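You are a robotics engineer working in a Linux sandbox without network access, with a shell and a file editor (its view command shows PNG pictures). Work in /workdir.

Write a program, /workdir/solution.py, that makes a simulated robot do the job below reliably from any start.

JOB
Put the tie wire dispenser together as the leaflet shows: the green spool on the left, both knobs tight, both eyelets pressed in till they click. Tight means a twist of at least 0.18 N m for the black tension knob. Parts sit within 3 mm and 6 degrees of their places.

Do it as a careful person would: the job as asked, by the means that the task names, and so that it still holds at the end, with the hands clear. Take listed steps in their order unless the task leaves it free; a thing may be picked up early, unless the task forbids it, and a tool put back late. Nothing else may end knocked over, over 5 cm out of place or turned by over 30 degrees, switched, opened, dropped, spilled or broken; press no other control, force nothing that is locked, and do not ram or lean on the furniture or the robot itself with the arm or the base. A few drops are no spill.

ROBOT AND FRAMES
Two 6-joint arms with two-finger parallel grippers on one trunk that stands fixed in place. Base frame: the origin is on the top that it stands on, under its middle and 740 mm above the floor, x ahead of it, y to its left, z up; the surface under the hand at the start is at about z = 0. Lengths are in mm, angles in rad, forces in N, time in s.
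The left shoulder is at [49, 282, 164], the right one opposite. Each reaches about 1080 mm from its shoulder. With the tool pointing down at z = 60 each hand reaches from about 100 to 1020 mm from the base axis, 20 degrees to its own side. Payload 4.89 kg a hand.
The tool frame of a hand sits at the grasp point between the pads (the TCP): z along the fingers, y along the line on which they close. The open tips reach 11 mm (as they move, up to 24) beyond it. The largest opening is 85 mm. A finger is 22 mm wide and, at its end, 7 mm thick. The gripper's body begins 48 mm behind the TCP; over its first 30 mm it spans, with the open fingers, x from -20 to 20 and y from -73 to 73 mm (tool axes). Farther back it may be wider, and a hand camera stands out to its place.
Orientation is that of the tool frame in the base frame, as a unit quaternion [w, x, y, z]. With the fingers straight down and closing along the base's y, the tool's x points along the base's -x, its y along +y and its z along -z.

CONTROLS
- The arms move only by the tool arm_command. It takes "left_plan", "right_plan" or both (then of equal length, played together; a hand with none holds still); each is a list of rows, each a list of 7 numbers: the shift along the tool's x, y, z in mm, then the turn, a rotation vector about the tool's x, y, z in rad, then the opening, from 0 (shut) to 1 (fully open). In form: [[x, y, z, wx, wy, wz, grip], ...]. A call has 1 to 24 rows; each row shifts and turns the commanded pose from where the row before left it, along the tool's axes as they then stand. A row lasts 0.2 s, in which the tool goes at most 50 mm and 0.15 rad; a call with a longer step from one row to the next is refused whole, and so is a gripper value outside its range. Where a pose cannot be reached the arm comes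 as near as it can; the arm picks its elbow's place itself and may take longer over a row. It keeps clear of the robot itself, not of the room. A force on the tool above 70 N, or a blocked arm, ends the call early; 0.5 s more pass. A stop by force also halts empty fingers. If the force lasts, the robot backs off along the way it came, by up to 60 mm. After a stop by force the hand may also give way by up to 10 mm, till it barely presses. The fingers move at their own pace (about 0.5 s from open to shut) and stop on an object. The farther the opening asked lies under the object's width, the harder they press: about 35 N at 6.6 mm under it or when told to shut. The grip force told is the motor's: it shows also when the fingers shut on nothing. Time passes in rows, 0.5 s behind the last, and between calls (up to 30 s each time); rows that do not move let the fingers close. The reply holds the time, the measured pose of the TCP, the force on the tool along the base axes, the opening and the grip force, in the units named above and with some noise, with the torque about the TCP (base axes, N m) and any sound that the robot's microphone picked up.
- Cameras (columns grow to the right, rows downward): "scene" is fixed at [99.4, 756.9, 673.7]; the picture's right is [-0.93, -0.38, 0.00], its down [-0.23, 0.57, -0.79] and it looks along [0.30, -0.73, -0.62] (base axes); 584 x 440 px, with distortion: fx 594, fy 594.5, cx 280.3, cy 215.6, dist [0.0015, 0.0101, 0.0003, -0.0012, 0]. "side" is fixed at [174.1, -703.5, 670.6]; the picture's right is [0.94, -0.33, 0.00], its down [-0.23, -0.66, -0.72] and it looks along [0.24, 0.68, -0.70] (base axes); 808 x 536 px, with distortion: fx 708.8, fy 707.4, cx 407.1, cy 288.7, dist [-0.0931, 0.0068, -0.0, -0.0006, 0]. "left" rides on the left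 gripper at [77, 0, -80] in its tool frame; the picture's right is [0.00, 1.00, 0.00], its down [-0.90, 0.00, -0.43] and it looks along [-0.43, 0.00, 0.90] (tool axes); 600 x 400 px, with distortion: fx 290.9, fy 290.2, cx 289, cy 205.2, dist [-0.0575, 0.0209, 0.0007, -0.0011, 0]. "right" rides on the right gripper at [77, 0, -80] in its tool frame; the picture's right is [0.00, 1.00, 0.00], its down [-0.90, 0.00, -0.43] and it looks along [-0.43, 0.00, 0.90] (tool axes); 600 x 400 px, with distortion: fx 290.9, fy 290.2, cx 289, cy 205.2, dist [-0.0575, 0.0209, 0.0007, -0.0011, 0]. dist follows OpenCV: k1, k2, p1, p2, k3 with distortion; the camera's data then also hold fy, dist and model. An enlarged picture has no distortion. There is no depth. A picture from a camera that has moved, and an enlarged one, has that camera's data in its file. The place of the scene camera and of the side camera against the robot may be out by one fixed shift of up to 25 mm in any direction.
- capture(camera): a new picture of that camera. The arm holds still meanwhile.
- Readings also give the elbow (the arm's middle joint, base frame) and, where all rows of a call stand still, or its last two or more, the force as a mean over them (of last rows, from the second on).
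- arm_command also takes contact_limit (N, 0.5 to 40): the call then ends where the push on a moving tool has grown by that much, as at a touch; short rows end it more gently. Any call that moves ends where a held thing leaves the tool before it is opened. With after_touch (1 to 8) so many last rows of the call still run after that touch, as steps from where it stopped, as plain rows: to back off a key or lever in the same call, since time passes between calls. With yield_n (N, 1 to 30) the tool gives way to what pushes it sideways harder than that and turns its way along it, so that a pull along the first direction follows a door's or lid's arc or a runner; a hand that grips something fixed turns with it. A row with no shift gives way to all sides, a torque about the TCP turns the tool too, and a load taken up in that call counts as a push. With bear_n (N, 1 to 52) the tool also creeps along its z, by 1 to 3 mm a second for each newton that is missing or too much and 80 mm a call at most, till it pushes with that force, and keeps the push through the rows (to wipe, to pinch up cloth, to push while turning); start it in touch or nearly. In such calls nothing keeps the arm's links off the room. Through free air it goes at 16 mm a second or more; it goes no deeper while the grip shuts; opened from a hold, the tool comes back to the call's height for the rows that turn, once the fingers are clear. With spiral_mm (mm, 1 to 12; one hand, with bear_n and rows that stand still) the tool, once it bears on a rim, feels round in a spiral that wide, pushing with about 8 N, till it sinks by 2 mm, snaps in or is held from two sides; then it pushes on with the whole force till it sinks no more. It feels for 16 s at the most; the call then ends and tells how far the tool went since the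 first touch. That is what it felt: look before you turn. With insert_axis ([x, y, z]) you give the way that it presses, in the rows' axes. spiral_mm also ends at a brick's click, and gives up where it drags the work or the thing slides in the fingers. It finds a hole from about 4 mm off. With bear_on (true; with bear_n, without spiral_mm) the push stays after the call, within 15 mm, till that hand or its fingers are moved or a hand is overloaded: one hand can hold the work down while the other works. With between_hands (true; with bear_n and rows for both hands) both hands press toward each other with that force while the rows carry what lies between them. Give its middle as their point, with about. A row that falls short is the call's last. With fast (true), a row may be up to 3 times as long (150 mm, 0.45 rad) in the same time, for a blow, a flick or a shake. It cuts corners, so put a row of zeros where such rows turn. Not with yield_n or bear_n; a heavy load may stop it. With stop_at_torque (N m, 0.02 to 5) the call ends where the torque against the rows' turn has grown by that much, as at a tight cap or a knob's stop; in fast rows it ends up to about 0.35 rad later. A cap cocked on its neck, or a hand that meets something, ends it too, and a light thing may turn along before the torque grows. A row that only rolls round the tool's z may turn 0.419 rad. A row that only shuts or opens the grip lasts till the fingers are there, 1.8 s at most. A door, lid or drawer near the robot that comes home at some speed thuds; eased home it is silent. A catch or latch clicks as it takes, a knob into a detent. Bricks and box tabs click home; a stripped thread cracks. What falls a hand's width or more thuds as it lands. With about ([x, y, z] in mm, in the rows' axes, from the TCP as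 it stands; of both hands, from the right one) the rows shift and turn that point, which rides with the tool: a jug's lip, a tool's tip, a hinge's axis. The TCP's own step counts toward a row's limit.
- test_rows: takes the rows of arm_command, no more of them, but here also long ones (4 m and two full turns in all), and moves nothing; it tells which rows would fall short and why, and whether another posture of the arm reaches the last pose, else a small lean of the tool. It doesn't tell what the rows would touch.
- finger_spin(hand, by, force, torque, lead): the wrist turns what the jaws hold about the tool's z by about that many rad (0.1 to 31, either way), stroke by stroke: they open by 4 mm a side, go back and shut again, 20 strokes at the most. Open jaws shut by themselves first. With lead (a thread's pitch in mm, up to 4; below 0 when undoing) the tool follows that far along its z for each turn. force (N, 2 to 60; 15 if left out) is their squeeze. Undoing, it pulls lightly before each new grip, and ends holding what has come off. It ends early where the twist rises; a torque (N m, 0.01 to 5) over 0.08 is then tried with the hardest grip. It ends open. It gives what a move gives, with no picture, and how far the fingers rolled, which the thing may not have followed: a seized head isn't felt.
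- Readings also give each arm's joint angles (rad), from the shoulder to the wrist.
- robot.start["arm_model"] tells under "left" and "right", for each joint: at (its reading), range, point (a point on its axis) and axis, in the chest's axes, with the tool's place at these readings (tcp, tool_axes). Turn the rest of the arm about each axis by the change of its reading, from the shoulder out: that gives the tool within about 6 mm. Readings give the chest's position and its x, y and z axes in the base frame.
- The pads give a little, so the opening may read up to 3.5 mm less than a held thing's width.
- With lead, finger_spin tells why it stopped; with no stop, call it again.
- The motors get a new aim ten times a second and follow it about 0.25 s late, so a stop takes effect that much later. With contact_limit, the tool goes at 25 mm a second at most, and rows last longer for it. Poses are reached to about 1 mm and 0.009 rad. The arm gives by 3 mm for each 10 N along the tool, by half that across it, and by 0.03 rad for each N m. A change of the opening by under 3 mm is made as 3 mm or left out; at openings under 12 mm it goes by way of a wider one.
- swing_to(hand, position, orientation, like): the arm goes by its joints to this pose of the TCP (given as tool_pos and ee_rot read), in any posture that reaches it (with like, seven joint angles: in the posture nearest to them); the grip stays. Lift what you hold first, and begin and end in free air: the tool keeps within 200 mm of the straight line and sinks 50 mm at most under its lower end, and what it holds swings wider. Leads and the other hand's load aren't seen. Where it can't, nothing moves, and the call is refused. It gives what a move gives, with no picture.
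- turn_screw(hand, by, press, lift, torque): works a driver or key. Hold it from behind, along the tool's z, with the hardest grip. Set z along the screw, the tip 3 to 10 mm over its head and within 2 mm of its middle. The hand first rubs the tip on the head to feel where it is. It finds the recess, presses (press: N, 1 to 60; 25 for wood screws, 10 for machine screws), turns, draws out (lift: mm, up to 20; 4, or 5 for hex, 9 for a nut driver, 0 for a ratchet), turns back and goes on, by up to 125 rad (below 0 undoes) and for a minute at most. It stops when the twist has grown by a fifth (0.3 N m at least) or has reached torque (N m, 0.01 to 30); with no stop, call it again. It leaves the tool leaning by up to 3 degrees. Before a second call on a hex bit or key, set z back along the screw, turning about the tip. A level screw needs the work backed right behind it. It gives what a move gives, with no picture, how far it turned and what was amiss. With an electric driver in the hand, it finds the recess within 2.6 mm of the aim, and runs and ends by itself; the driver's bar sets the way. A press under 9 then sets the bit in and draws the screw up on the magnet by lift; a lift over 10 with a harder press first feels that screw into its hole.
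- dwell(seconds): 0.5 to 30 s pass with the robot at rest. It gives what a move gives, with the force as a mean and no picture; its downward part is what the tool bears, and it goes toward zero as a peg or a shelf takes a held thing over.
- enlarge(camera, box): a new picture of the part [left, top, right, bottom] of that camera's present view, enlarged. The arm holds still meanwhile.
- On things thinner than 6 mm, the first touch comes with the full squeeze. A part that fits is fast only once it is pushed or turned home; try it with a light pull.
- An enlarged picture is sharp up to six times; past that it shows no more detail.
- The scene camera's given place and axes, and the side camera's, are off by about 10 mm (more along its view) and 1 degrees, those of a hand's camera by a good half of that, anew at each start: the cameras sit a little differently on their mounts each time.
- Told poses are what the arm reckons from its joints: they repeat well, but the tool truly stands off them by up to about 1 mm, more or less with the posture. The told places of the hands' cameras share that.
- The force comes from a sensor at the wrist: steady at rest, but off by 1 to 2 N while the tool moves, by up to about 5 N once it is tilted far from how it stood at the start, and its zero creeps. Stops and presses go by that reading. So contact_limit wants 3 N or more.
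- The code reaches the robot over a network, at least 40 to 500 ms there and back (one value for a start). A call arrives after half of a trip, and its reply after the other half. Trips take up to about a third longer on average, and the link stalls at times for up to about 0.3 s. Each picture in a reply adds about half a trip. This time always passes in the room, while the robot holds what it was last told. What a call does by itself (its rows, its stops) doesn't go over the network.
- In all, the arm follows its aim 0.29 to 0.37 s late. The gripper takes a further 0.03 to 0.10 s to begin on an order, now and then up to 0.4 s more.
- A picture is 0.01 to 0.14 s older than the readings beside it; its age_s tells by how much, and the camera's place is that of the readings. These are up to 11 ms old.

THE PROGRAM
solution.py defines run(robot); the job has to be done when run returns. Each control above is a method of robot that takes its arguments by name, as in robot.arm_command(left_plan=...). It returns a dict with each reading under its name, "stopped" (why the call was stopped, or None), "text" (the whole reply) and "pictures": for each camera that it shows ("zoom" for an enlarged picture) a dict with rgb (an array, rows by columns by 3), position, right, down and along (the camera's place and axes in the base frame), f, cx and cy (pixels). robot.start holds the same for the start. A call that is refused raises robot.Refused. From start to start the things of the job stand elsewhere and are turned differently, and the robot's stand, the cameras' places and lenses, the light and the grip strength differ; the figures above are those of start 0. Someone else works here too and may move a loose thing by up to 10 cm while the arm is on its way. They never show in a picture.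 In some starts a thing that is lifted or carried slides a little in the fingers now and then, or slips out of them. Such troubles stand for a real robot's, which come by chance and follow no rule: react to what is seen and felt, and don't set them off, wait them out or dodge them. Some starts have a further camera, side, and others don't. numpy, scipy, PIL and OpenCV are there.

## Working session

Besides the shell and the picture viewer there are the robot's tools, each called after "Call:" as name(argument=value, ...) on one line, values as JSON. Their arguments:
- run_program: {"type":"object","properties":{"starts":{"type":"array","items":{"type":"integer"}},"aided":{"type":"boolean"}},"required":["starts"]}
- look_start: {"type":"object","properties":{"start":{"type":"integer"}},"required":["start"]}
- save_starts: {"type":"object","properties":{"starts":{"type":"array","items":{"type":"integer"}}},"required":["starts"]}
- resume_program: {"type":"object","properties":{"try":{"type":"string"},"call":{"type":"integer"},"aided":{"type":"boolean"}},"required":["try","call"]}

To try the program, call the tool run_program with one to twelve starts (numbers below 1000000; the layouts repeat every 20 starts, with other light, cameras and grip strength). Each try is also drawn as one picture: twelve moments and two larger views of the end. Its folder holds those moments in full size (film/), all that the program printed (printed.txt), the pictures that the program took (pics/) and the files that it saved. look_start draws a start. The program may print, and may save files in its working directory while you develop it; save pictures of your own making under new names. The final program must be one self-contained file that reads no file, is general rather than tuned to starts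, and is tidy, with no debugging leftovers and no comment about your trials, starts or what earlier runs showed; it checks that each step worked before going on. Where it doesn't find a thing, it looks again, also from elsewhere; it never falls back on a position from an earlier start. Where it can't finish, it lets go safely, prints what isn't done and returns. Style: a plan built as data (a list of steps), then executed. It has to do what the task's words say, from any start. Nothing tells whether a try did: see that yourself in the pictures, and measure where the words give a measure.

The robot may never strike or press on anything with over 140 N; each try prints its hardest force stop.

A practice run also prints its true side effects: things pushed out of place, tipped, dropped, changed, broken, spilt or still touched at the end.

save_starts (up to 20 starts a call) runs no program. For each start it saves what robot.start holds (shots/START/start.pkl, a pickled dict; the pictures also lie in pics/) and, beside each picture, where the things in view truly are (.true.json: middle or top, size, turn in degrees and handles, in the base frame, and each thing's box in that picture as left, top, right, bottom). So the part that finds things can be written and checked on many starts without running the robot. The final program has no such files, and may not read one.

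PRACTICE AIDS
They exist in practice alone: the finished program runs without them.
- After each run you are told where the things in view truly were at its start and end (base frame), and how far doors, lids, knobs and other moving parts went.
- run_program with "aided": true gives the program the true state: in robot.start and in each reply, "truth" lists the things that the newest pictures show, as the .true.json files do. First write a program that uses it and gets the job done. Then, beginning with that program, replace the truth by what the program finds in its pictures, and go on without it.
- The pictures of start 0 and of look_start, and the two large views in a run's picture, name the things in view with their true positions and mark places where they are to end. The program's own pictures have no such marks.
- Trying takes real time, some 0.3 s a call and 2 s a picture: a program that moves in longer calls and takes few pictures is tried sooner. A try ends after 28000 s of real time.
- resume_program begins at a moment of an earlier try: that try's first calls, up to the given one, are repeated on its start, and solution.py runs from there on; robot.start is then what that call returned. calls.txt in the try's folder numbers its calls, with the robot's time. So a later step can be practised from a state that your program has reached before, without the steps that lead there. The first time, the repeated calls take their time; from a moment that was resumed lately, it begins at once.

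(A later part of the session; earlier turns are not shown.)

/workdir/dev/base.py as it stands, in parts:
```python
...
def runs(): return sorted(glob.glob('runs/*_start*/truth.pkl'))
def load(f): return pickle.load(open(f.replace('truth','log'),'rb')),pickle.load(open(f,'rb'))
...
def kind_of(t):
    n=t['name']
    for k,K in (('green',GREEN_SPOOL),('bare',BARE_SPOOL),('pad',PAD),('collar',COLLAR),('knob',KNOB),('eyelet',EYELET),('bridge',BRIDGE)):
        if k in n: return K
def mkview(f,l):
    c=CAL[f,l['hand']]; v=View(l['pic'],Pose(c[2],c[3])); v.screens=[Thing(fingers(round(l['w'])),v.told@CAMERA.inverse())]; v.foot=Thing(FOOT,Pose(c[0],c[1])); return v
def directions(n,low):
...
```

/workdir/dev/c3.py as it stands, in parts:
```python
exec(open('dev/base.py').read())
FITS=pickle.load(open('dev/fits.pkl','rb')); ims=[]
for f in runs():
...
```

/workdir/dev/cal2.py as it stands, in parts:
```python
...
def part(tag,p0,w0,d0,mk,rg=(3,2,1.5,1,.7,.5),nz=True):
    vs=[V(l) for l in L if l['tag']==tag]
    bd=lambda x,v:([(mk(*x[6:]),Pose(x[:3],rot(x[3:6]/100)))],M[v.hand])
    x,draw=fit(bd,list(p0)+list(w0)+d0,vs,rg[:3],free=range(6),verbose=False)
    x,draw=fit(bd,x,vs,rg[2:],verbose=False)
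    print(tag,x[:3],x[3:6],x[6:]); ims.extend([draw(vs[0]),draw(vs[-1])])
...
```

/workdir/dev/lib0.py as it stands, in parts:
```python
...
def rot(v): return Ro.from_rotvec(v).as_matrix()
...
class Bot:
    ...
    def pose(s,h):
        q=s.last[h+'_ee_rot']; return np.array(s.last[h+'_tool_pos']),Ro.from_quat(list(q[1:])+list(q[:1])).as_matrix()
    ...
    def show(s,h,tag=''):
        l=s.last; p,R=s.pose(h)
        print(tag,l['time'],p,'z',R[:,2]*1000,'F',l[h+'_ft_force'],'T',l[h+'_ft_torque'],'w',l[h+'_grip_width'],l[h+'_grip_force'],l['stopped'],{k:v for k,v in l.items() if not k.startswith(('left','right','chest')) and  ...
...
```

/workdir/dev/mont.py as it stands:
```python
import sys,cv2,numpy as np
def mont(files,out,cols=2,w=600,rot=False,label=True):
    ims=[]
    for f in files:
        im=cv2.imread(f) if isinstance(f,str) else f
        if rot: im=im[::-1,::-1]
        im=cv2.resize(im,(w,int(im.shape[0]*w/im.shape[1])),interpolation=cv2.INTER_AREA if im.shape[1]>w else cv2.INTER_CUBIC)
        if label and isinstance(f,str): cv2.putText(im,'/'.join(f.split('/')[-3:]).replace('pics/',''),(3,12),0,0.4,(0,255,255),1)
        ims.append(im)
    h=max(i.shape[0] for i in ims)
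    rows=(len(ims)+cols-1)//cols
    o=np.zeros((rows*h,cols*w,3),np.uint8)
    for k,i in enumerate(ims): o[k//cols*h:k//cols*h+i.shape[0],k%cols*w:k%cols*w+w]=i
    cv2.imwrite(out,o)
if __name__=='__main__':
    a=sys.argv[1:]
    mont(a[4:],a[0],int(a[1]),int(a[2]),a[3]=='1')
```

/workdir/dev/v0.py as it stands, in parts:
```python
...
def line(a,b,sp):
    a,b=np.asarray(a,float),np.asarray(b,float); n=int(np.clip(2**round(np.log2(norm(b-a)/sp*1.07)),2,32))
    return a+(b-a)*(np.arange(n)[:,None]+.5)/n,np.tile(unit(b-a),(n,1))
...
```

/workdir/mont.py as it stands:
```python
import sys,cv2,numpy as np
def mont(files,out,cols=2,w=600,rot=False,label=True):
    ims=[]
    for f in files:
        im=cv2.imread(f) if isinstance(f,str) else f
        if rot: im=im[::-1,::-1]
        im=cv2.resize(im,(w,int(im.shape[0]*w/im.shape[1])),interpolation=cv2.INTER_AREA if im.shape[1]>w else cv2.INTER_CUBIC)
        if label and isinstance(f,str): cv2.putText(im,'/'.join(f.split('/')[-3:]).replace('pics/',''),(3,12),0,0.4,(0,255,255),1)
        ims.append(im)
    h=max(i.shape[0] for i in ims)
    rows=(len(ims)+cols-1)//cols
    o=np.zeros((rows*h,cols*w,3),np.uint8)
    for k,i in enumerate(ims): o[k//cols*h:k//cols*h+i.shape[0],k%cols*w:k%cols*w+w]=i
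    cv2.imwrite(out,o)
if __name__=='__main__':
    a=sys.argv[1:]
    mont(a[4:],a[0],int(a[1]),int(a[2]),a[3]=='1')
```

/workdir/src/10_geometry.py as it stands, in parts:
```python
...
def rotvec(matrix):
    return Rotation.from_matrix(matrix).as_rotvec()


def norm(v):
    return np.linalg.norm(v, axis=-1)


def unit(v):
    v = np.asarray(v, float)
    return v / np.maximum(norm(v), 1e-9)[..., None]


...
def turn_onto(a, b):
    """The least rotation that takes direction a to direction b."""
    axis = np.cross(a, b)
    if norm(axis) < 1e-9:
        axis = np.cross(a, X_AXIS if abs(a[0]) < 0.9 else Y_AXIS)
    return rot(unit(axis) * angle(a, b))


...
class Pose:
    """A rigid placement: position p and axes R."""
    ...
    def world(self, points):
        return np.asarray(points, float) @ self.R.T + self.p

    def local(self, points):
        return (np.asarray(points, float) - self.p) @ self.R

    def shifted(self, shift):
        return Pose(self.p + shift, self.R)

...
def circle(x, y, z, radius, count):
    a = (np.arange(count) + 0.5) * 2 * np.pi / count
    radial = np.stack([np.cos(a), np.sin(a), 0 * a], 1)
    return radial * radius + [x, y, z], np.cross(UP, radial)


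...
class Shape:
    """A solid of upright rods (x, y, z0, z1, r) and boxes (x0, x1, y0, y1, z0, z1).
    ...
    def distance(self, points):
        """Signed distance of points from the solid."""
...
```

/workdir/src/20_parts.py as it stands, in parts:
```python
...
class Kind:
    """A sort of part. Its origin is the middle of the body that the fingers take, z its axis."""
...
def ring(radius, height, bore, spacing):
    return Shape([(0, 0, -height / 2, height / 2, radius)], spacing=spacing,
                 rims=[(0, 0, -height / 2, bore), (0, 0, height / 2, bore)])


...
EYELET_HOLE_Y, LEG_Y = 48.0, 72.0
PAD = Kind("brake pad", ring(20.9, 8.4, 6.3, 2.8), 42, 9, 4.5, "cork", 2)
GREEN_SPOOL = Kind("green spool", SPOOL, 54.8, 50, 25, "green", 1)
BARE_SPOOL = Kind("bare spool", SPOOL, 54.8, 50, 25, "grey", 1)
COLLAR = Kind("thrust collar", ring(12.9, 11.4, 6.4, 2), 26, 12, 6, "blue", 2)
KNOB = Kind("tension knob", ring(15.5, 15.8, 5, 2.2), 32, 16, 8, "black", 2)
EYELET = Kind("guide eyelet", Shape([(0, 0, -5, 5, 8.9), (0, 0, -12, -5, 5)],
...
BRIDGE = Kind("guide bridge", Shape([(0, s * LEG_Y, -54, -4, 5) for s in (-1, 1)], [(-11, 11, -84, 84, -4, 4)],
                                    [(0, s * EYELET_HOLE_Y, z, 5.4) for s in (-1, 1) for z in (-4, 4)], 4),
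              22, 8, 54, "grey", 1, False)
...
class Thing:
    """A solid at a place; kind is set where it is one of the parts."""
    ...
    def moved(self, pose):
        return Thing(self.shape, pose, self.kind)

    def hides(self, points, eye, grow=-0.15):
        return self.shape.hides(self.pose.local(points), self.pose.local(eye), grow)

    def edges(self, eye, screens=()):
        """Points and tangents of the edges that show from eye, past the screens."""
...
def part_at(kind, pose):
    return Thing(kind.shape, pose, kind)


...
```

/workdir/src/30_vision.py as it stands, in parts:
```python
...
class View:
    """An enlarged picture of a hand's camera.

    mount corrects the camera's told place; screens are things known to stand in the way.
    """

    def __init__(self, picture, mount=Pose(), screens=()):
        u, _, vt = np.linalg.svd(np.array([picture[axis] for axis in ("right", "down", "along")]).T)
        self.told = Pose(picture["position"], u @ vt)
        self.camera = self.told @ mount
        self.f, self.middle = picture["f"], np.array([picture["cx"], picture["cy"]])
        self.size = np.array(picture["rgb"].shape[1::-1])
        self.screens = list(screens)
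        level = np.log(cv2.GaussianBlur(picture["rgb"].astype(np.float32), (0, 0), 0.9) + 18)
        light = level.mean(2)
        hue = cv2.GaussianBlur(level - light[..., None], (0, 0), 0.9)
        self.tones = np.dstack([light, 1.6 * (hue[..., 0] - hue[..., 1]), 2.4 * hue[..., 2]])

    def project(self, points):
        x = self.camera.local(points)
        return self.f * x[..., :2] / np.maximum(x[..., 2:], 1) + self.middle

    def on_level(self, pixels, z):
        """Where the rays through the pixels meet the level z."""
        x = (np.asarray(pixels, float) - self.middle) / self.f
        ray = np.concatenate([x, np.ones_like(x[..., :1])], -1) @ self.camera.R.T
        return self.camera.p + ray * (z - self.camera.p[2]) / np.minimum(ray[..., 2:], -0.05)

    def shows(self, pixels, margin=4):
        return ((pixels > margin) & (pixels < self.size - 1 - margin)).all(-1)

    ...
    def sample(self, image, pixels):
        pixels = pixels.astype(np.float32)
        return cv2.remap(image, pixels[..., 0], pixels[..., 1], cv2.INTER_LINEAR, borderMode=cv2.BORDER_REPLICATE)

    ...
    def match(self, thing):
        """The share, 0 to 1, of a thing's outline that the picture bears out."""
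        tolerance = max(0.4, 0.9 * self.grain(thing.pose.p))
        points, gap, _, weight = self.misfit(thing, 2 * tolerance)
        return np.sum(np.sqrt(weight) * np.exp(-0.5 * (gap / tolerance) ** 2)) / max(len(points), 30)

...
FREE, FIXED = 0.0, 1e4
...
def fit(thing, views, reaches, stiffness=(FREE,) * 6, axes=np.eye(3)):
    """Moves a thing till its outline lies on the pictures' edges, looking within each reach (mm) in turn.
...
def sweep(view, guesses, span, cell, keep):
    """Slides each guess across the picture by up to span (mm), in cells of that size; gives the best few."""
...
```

View /workdir/v/a.png

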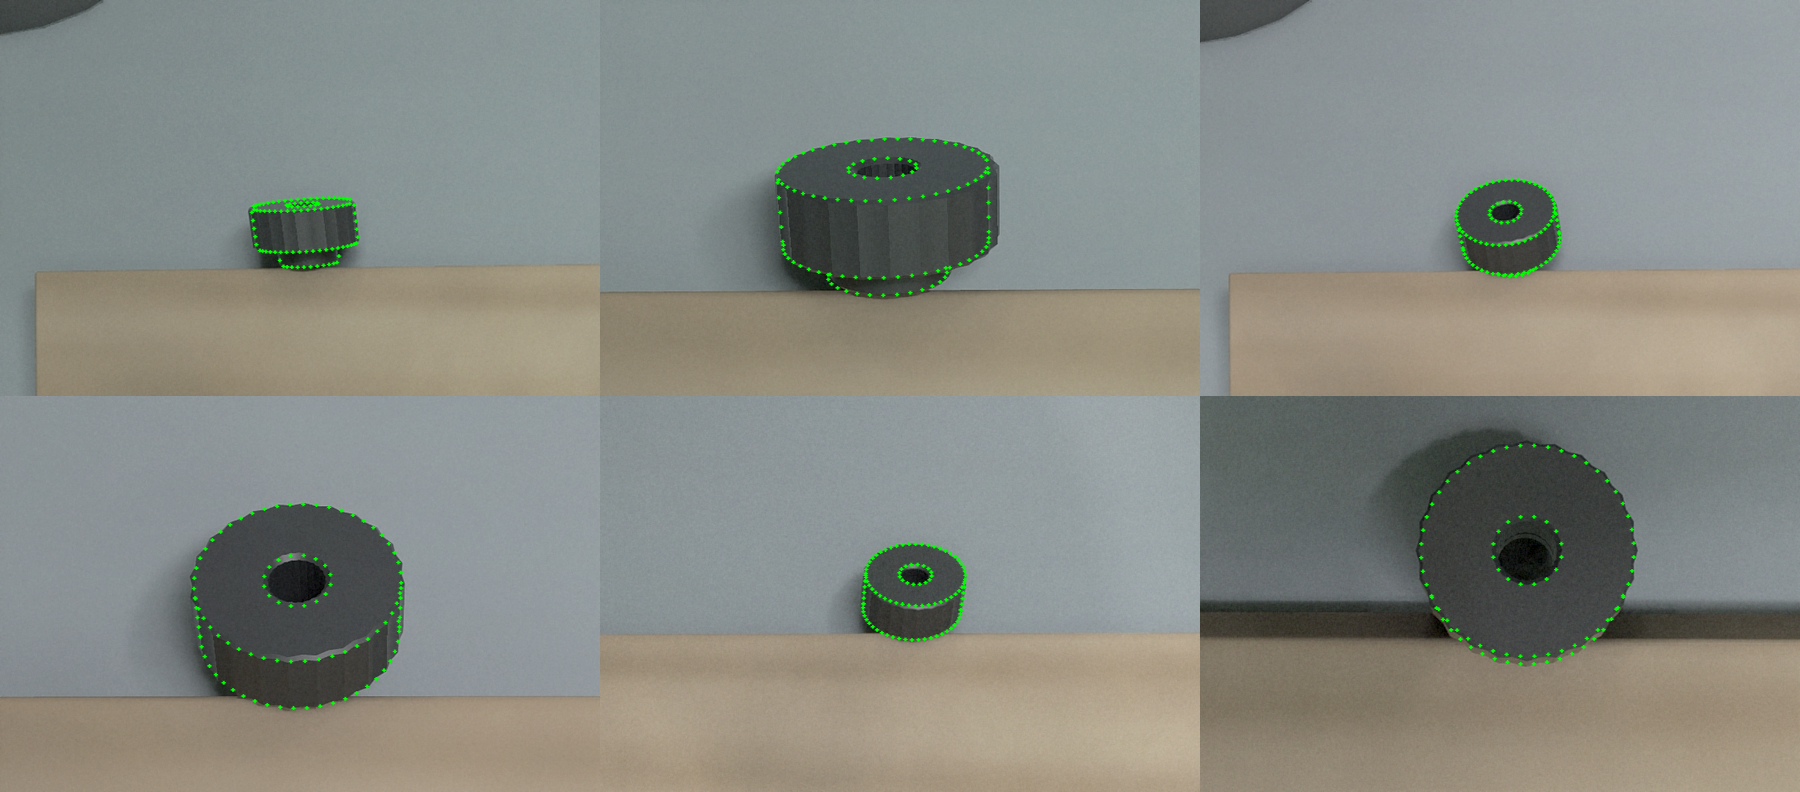

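```bash
cd /workdir; python3 - <<'E'
s=open('src/20_parts.py').read()
s=s.replace('''KNOB = Kind("tension knob", ring(15.5, 15.8, 5, 2.2), 32, 16, 8, "black", 2)''','''KNOB = Kind("tension knob", Shape([(0, 0, -5.5, 5.4, 15.5), (0, 0, -10.5, -5.5, 9.3)],
                                  rims=[(0, 0, 5.4, 5), (0, 0, -10.5, 5)], spacing=2.2),
            31.6, 11, 10.5, "black", 2, False)''').replace('ring(20.9, 8.4','ring(20.78, 8.4').replace('ring(12.9, 11.4','ring(12.87, 11.4')
open('src/20_parts.py','w').write(s)
E
cat > dev/c4.py <<'E'
exec(open('dev/base.py').read())
import matplotlib; matplotlib.use('Agg'); import matplotlib.pyplot as P
FITS=pickle.load(open('dev/fits.pkl','rb')); D={}
for f in runs():
    L,T=load(f)
    for h in('left','right'):
        w=mkview(f,[l for l in L if l['tag']=='wide' and l['hand']==h][0]); s=1 if h=='left' else -1
        g=np.stack(np.meshgrid(np.linspace(-150,130,15),np.linspace(-400,400,40),[0]),-1).reshape(-1,3)
        u=w.project(w.foot.pose.world(g)); u=u[w.shows(u)]; ref=np.median(w.sample(w.tones,u[None])[0],0); print(f[14:16],h,ref)
        def add(name,v,X,scr=None):
            u=v.project(X); ok=v.shows(u)
            if scr: ok&=~scr.hides(X,v.camera.p)
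            if ok.sum()>5: D.setdefault(name,[]).append(np.median(v.sample(v.tones,u[ok][None])[0],0)-ref)
        for l in L:
            if l['hand']!=h: continue
            v=mkview(f,l); F=v.foot.pose
            if l['tag'] in('tile','tile2','wide'):
                for y in np.arange(-400,400,80):
                    add('table',v,F.world([[-185,y+k,-14] for k in range(-30,30,5)])); add('board',v,F.world([[-100,y+k,0] for k in range(-30,30,5)]))
                add('batten',v,F.world([[90,-290+k,14] for k in range(-50,50,5)])); add('foot',v,F.world([[-20,k,16] for k in range(-50,50,5)])); add('shirt',v,np.array([[F.p[0]-30,F.p[1]+600+k,50] for k in range(-50,50,5)]))
                add('leaflet',v,np.array([[F.p[0]+190,F.p[1]+k,30] for k in range(-90,90,5)]))
            if l['tag'] in('far','near'):
                K=kind_of(l['thing'])
                if K is BRIDGE: continue
                p,R=[(x[4],x[5]) for x in FITS if x[0]==f and x[3]==l['thing'] and x[1]==l['tag']][0]; th=part_at(K,Pose(p,R))
                if K is KNOB: th=th.moved(th.pose.shifted(th.pose.z*2.5))
                r=K.width/2
                add(K.name+' face',v,th.pose.world(np.concatenate([circle(0,0,z*K.height/2,r*.72,24)[0] for z in(1,-1)])),th)
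                X=th.pose.world(circle(0,0,0,r,36)[0]); n=unit(X-th.pose.p); X=X[(n*unit(v.camera.p-X)).sum(1)>.15]
                if len(X): add(K.name+' side',v,X)
fig,ax=P.subplots(1,2,figsize=(18,9))
for i,(k,d) in enumerate(sorted(D.items())):
    d=np.array(d); print(k.ljust(20),len(d),d.min(0),np.median(d,0),d.max(0))
    for a,(x,y) in zip(ax,((1,2),(1,0))): a.scatter(d[:,x],d[:,y],label=k,s=25,marker='os^'[i%3],color=P.cm.tab20(i%20))
ax[0].legend(); P.tight_layout(); P.savefig('v/a.png')
E
python3 dev/c4.py
```

```text
Traceback (most recent call last):
  File "/workdir/dev/c4.py", line 2, in <module>
    import matplotlib; matplotlib.use('Agg'); import matplotlib.pyplot as P
    ^^^^^^^^^^^^^^^^^
ModuleNotFoundError: No module named 'matplotlib'
```

```bash
cd /workdir; sed -i '2s/.*/pass/; /^fig,ax/d; /for a,(x,y)/d; /^ax\[0\]/d' dev/c4.py; python3 dev/c4.py
```

```text
20 left [ 5.05  0.27 -0.56]
20 right [ 5.04  0.12 -0.37]
22 left [ 4.87  0.19 -0.32]
22 right [ 4.62  0.23 -0.38]
27 left [ 5.05  0.34 -0.59]
27 right [ 5.07  0.24 -0.52]
29 left [ 4.88  0.29 -0.52]
29 right [ 4.86  0.29 -0.53]
31 left [ 5.1   0.24 -0.4 ]
31 right [ 5.11  0.19 -0.36]
34 left [ 4.93  0.26 -0.45]
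34 right [ 4.88  0.18 -0.38]
bare spool face      12 [-1.1  -0.33  0.33] [-0.64 -0.26  0.4 ] [-0.07 -0.2   0.43]
bare spool side      6 [-0.29 -0.19  0.26] [-0.12 -0.18  0.32] [-0.02 -0.17  0.34]
batten               29 [-1.1  -0.18 -0.35] [-0.2   0.16 -0.27] [-0.02  0.19  0.27]
board                256 [-0.36 -0.19 -0.34] [ 0.01 -0.01  0.  ] [0.25 0.27 0.33]
brake pad face       24 [-0.89  0.19 -0.34] [-0.31  0.27 -0.32] [-0.1   0.3  -0.29]
brake pad side       24 [-1.1   0.17 -0.49] [-0.95  0.28 -0.38] [-0.47  0.36 -0.2 ]
foot                 48 [-0.33  0.34 -0.32] [-0.01  0.52  0.01] [0.24 0.99 0.1 ]
green spool face     12 [-1.35 -0.33  0.36] [-0.68 -0.25  0.41] [-0.07 -0.18  0.43]
green spool side     9 [-0.88 -1.39  0.51] [-0.6  -1.25  0.63] [-0.39 -1.01  0.7 ]
guide eyelet face    24 [-0.53 -0.26  0.06] [ 0.29 -0.21  0.31] [ 0.66 -0.07  0.43]
guide eyelet side    17 [-0.48 -0.23  0.01] [-0.19 -0.09  0.12] [ 0.33 -0.02  0.36]
leaflet              33 [-0.73 -0.21  0.25] [ 0.12 -0.17  0.29] [ 0.4  -0.14  0.31]
shirt                6 [-0.19  0.58 -0.59] [-0.15  0.6  -0.56] [-0.1   0.61 -0.55]
table                258 [-0.89 -0.43 -0.28] [-0.02 -0.3   0.47] [0.17 0.26 0.74]
tension knob face    24 [-1.03 -0.29  0.36] [-0.7  -0.23  0.42] [-0.46 -0.2   0.46]
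tension knob side    21 [-1.37 -0.31  0.01] [-1.06 -0.16  0.24] [-0.82 -0.01  0.45]
thrust collar face   24 [-0.97 -0.94  1.06] [-0.12 -0.76  1.29] [ 0.23 -0.62  1.52]
thrust collar side   21 [-1.23 -0.97  0.63] [-0.74 -0.45  0.89] [-0.32 -0.3   1.51]
```

```bash
cd /workdir; cat > src/35_finding.py <<'E'


# ---------------------------------------------------------------------------
# Finding things in pictures
# ---------------------------------------------------------------------------
# Ranges of lightness, red over green, and blue, against the wood of the board.
COLOURS = {
    "cork": [(-1.6, 0.15, -0.7), (0.2, 0.48, -0.15)],
    "blue": [(-2.0, -1.6, 0.72), (0.6, -0.4, 2.4)],
    "green": [(-2.0, -2.2, 0.2), (0.3, -0.62, 1.1)],
    "black": [(-2.4, -0.42, -0.08), (-0.33, 0.06, 0.62)],
    "white": [(-0.75, -0.42, -0.03), (1.2, 0.02, 0.6)],
    "grey": [(-1.6, -0.48, 0.12), (1.0, -0.06, 0.7)],
    "cloth": [(-1.6, 0.42, -1.1), (0.4, 1.2, -0.3)],
}
CELL = 1.5
GRID = np.dstack(np.meshgrid(np.arange(40, 720, CELL), np.arange(-800, 800, CELL), [22.0])).astype(np.float32)
GOOD_MATCH = 0.6


def coloured(tones, colour):
    low, high = COLOURS[colour]
    return ((tones >= low) & (tones <= high)).all(-1)


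def from_above(view):
    """The picture's tones laid out on GRID, and where it shows any."""
    pixels = view.project(GRID)
    return view.sample(view.tones, pixels), view.shows(pixels)


def patches(mask, least_area):
    """The smallest rectangle (middle, sides, yaw) around each large patch of a mask on GRID."""
    mask = cv2.morphologyEx(mask.astype(np.uint8), cv2.MORPH_OPEN, np.ones((7, 7)))
    for contour in cv2.findContours(mask, cv2.RETR_EXTERNAL, cv2.CHAIN_APPROX_SIMPLE)[0]:
        if cv2.contourArea(contour) * CELL ** 2 > least_area:
            middle, sides, degrees = cv2.minAreaRect(GRID[contour[:, 0, 1], contour[:, 0, 0], :2])
            yield middle, np.array(sides), np.radians(degrees)


def find_foot(view):
    """The foot, roughly, as a red oblong of its size; None if the picture shows none."""
    tones, shown = from_above(view)
    red = shown & (tones[..., 1] + 0.6 * tones[..., 2] > 0.17) & (tones[..., 2] > -0.85)
    guesses = []
    for middle, sides, yaw in patches(red, 15000):
        if norm(np.sort(sides) - [130, 190]) < 35:
            yaw += np.pi / 2 * (sides[0] > sides[1])
            guesses += [Thing(FOOT, Pose([*middle, BOARD_TOP], rot(UP * (yaw + half)))) for half in (0, np.pi)]
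    fits = [fit(foot, [view], (5, 4, 3, 2), (0, 0, 0.3, FIXED, FIXED, 0)) for foot in guesses]
    return max(fits, key=view.match, default=None)


def wood_tone(view, foot):
    """The board's tone in this picture, against which colours are judged."""
    spots = np.array([(x, y, 0) for x in range(-150, 131, 20) for y in range(-410, 411, 20) if abs(y) > 110])
    pixels = view.project(foot.pose.world(spots))
    return np.median(view.sample(view.tones, pixels[view.shows(pixels)][None])[0], axis=0)


def find_heaps(view):
    """Boxes around the heaps of cloth that the picture shows."""
    tones, shown = from_above(view)
    return [Thing(Shape(boxes=[(-x, x, -y, y, 0, 45), (25 - x, x - 25, 25 - y, y - 25, 0, 130)], spacing=20),
                  Pose([*middle, 0], rot(UP * yaw)))
            for middle, sides, yaw in patches(shown & coloured(tones, "cloth"), 8000) for x, y in [sides / 2]]


def near_edges(things, view, width):
    """Where on GRID the things' edges show."""
    mask = np.zeros(GRID.shape[:2], np.uint8)
    for thing in things:
        points, tangents = thing.edges(view.camera.p)
        ends = [(view.on_level(view.project(points + s * tangents), GRID[0, 0, 2]) - GRID[0, 0])[:, :2] / CELL
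                for s in (-8, 8)]
        cv2.polylines(mask, list(np.round(np.stack(ends, 1)).astype(np.int32)), False, 1, int(width / CELL))
    return mask > 0


def round_leads(kind, view, board):
    """Places where a patch of a round part's colour and size shows, each with its merit."""
    tones, shown = from_above(view)
    levels = np.clip((tones - np.median(tones[shown], axis=0)) * 60 + 128, 0, 255).astype(np.uint8)
    contrast = (levels.astype(np.float32) - cv2.medianBlur(levels, 2 * int(1.3 * kind.width) + 1)) / 60
    mask = coloured(tones, kind.colour)
    if kind.colour == "white":
        mask &= contrast[..., 0] > 0.12
    elif kind.colour == "black":
        mask &= contrast[..., 0] < -0.2
    elif kind.colour == "cork":
        mask &= (board.shape.distance(board.pose.local(GRID + [0, 0, 2])) > 2.1)
    elif kind.shape is SPOOL:
        mask |= coloured(tones, "grey") & (norm(contrast) > 0.17)
    inner, outer = (cv2.blur((mask & shown).astype(np.float32), (int(k * kind.width / CELL) | 1,) * 2)
                    for k in (0.8, 2.0))
    merit = cv2.GaussianBlur(inner - 1.5 * outer, (0, 0), 2)
    peaks = (merit > 0.12) & (merit == cv2.dilate(merit, np.ones((int(1.2 * kind.width / CELL) | 1,) * 2)))
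    return [(m, part_at(kind, Pose(p))) for m, p in zip(merit[peaks], GRID[peaks])]


def bar_leads(view, fixtures):
    """Places and bearings of long straight edges beside something grey, each with its merit."""
    tones, shown = from_above(view)
    unknown = cv2.erode(shown.astype(np.uint8), np.ones((5, 5))).astype(bool) & ~near_edges(fixtures, view, 7)
    grey = cv2.dilate(coloured(tones, "grey").astype(np.uint8), np.ones((5, 5))) > 0
    leads = []
    for channel in (0, 2):
        levels = np.clip(tones[..., channel] * 130 + 140, 0, 255).astype(np.uint8)
        segments = cv2.createLineSegmentDetector().detect(levels)[0]
        for a, b in [] if segments is None else segments.reshape(-1, 2, 2):
            if 40 < norm(b - a) * CELL < 190:
                column, row = np.clip(line(a, b, 2)[0], 0, np.array(grey.shape[::-1]) - 1).astype(int).T
                share = np.mean((unknown & grey)[row, column])
                if share > 0.6:
                    axes = rot(UP * np.arctan2(a[0] - b[0], b[1] - a[1]))
                    leads.append((share * norm(b - a) * CELL / 170,
                                  part_at(BRIDGE, Pose(GRID[row, column].mean(0), axes))))
    return leads


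def attitudes(lead, view):
    """The ways in which a part might lie where a lead shows."""
    kind, pixel = lead.kind, view.project(lead.pose.p)
    if kind is BRIDGE:
        rolls = [0, 180] + [s * r for s in (-1, 1) for r in (25, 45, 57, 68, 80, 92, 110)]
        return [lead.moved(Pose(view.on_level(pixel, 20 + 45 * max(np.cos(roll), 0)),
                                lead.pose.R @ rot(UP * yaw) @ rot(X_AXIS * pitch) @ rot(Y_AXIS * roll)))
                for roll in np.radians(rolls) for pitch in (-0.14, 0, 0.14) for yaw in (-0.03, 0, 0.03)]
    count = 110 if kind.reversible else 220
    z = np.linspace(1, 0 if kind.reversible else -1, count)
    bearing = np.arange(count) * np.pi * (3 - 5 ** 0.5)
    axes = np.column_stack([np.sqrt(1 - z * z) * np.cos(bearing), np.sqrt(1 - z * z) * np.sin(bearing), z])
    return [lead.moved(Pose(lead.pose.p, turn_onto(UP, axis))) for axis in axes]


def colour_agrees(part, view):
    """Whether the part's surface, as far as it shows, has its colour; None where too little of it shows."""
    kind, eye = part.kind, view.camera.p
    if kind is BRIDGE:
        skin = [line([x, -80, z], [x, 80, z], 5)[0] for x, z in ((11, 0), (-11, 0), (8, 4), (-8, -4))]
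    elif kind.shape is SPOOL:
        skin = [circle(0, 0, z, 26.4, 36)[0] for z in (-12, 0, 12)]
    else:
        skin = [circle(0, 0, s * kind.height / 2, 0.38 * kind.width, 24)[0] for s in (-1, 1)]
        skin += [circle(0, 0, 0, kind.width / 2, 24)[0]]
    points = part.pose.world(np.concatenate(skin))
    for screen, grow in [(part, -0.15)] + [(screen, 1.0) for screen in view.screens]:
        points = points[~screen.hides(points, eye, grow)]
    pixels = view.project(points)
    pixels = pixels[view.shows(pixels)]
    if len(pixels) < 8 or kind.shape is SPOOL and abs(part.pose.z @ unit(eye - part.pose.p)) > 0.985:
        return None
    return np.mean(coloured(view.sample(view.tones, pixels[None])[0], kind.colour)) > 0.35


def mean_match(thing, views):
    return np.mean([view.match(thing) for view in views])


def fineness(kind):
    """The size of a sweep's cells for this kind, and the reaches of the fit that follows."""
    cell = 1.6 if kind is BRIDGE else kind.shape.radius / 22
    return cell, np.array([3, 2, 1.5, 1, 1, 0.7, 0.7]) * np.clip(cell, 0.7, 1.3)


def recognise(guesses, views, span):
    """The part as it best fits the views, starting from the guesses; None if they don't bear it out.

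    A part that may as well be standing upright is taken to be so.
    """
    kind = guesses[0].kind
    cell, reaches = fineness(kind)
    fits = [fit(fit(guess, [view], reaches[:4]), views, np.r_[6, 4, reaches] if len(views) > 1 else reaches[4:])
            for view in views for guess in sweep(view, guesses, span, cell, 6)]
    if not fits:
        return None
    best = max(fits, key=lambda part: mean_match(part, views))
    if kind.reversible and best.pose.z[2] < 0:
        best = best.moved(best.pose @ Pose(R=rot(X_AXIS * np.pi)))
    if best.pose.z[2] > 0.94:
        level = turn_onto(best.pose.z, UP) @ best.pose.R
        top = best.pose.world([0, 0, kind.height / 2])
        upright = fit(best.moved(Pose(top - UP * kind.height / 2, level)), views, reaches, (0, 0, 0, FIXED, FIXED, 0))
        if mean_match(upright, views) > mean_match(best, views) - (0.09 if len(views) == 1 else 0.03):
            best = upright
    colours = [colour_agrees(best, view) for view in views]
    if min(view.match(best) for view in views) > GOOD_MATCH - 0.08 and mean_match(best, views) > GOOD_MATCH:
        return best if any(colours) else None
    return None
E
python3 - <<'E'
s=open('/workdir/src/30_vision.py').read()
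s=s.replace('''    mount corrects the camera's told place; screens are things known to stand in the way.
    """

    def __init__(self, picture, mount=Pose(), screens=()):''','''    mount corrects the camera's told place, tones are taken against the reference,
    and screens are things known to stand in the way.
    """

    def __init__(self, picture, mount=Pose(), reference=(0, 0, 0), screens=()):''')
s=s.replace('''2.4 * hue[..., 2]])
''','''2.4 * hue[..., 2]])
        self.tones -= np.float32(reference)
''')
open('/workdir/src/30_vision.py','w').write(s)
s=open('/workdir/dev/base.py').read()
s=s.replace("v=View(l['pic'],Pose(c[2],c[3]));","v=View(l['pic'],Pose(c[2],c[3]),REF.get((f,l['hand']),(0,0,0)));")+"REF={}\n"
open('/workdir/dev/base.py','w').write(s)
E
cat > dev/c5.py <<'E'
exec(open('dev/base.py').read())
ims=[]
def plan_im(v):
    u=v.project(GRID); return v.sample(v.rgb[...,::-1].copy(),u)*v.shows(u)[...,None].astype(np.uint8)
for f in runs():
    L,T=load(f); F=[t for t in T if 'foot' in t['name']][0]['centre']
    for h in('left','right'):
        l=[l for l in L if l['tag']=='wide' and l['hand']==h][0]; t0=time.time()
        ft=find_foot(View(l['pic'])); w=mkview(f,l); REF[f,h]=wood_tone(w,w.foot); w=mkview(f,l)
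        print(f[14:16],h,'foot',ft.pose.p-[F[0],F[1],14],np.degrees(rotvec(ft.pose.R)[2]).round(1),[(x.pose.p.round(),x.shape.boxes[0,:2,1].round()) for x in find_heaps(w)],round(time.time()-t0,1))
        vs=[mkview(f,l) for l in L if l['tag']=='tile' and l['hand']==h]
        board=fit(Thing(BOARD,w.foot.pose),vs,(5,4,3,2,1.5),(0,0,FIXED,FIXED,FIXED,0)); print('  board',board.pose.p-[F[0],F[1],14],np.degrees(rotvec(board.pose.R)[2]).round(2),round(mean_match(board,vs),2))
        for K in KINDS:
            if (h=='left')!=(K in(PAD,COLLAR,GREEN_SPOOL,BARE_SPOOL)): continue
            t0=time.time(); tr=[np.array(t['centre']) for t in T if kind_of(t) is K]
            Ls=[]
            for v in vs: Ls+=bar_leads(v,[board,w.foot]) if K is BRIDGE else round_leads(K,v,board)
            Ls.sort(key=lambda x:-x[0])
            print('  ',K.name.ljust(14),' '.join('%.2f%s'%(m,'*%d'%d if d<K.width*.7+60*(K is BRIDGE) else '(%d,%d)'%tuple(p.pose.p[:2])) for m,p in Ls[:9] for d in [min(norm((p.pose.p-c)[:2]) for c in tr)]),round(time.time()-t0,1))
E
python3 dev/c5.py
```

```text
20 left foot [-3.24 15.87  7.66] -0.5 [(array([352., 613.,   0.]), array([109., 127.]))] 0.2
  board [ 1.6   0.01 -0.35] 0.36 0.51
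   green spool    0.57(421,208) 0.56(421,208) 0.56*10 0.56(281,479) 0.52*8 0.46(118,443) 0.46(415,481) 0.45(644,292) 0.43(418,481) 0.2
   bare spool     0.58(460,392) 0.57*5 0.56*5 0.47(461,392) 0.35(310,475) 0.32(457,551) 0.26(284,478) 0.25(658,10) 0.25(457,479) 0.2
   brake pad      0.56*1 0.56*1 0.56*1 0.56*1 0.20(374,133) 0.20(371,133) 0.13(358,557) 0.5
   thrust collar  0.59*3 0.44*0 0.2
20 right foot [ 2.91 10.47 -1.4 ] 0.1 [] 0.1
  board [1.95 0.69 0.21] -0.24 0.59
   tension knob   0.58*8 0.55*6 0.37(592,-147) 0.36(571,10) 0.36(625,41) 0.30(586,-459) 0.29(133,-449) 0.28(104,-470) 0.28(575,-42) 0.2
   guide eyelet   0.51*0 0.50*1 0.50*0 0.50*1 0.46(230,-15) 0.44(119,-504) 0.44(595,-54) 0.42(544,-131) 0.39(544,-90) 0.1
   guide bridge   1.02*24 0.94*0 0.94*26 0.85*9 0.79(623,-149) 0.72*33 0.65(617,-5) 0.61(579,-135) 0.59(640,-149) 0.2
22 left foot [ 4.8   3.78 -3.55] 0.2 [(array([304., 504.,   0.]), array([109., 117.])), (array([ 323., -118.,    0.]), array([53., 66.]))] 0.1
  board [ 2.78 -2.18 -0.1 ] 0.24 0.5
   green spool    0.61*6 0.55*6 0.51(412,100) 0.46(416,100) 0.44(367,377) 0.43(254,374) 0.43(370,379) 0.38(40,253) 0.34(40,-12) 0.2
   bare spool     0.63(407,290) 0.57(409,290) 0.51*11 0.43(254,374) 0.43*7 0.30(409,457) 0.27(235,376) 0.26(406,377) 0.24(485,-87) 0.2
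   brake pad      0.57*4 0.56*1 0.55*1 0.19(332,29) 0.18(328,29) 0.16(323,464) 0.15(322,463) 0.5
   thrust collar  0.52*9 0.40*2 0.40*2 0.1
22 right foot [-4.05  5.06  7.14] 0.3 [] 0.1
  board [ 0.32 -0.34  0.46] 0.18 0.59
   tension knob   0.57*3 0.55*12 0.48(536,-207) 0.42(607,-311) 0.37(553,-309) 0.31(103,-305) 0.31(133,-449) 0.29(533,-551) 0.29(98,-353) 0.1
   guide eyelet   0.53*2 0.52*1 0.51*2 0.51*3 0.47(133,-314) 0.44(181,-117) 0.40(506,-291) 0.39(127,-357) 0.39(502,-249) 0.1
   guide bridge   0.92(382,-502) 0.88*23 0.85*15 0.70(571,-79) 0.68*34 0.62(567,-591) 0.56(499,-193) 0.55*20 0.54(498,-193) 0.1Traceback (most recent call last):
  File "/workdir/dev/c5.py", line 10, in <module>
    print(f[14:16],h,'foot',ft.pose.p-[F[0],F[1],14],np.degrees(rotvec(ft.pose.R)[2]).round(1),[(x.pose.p.round(),x.shape.boxes[0,:2,1].round()) for x in find_heaps(w)],round(time.time()-t0,1))
                            ^^^^^^^
AttributeError: 'NoneType' object has no attribute 'pose'
```

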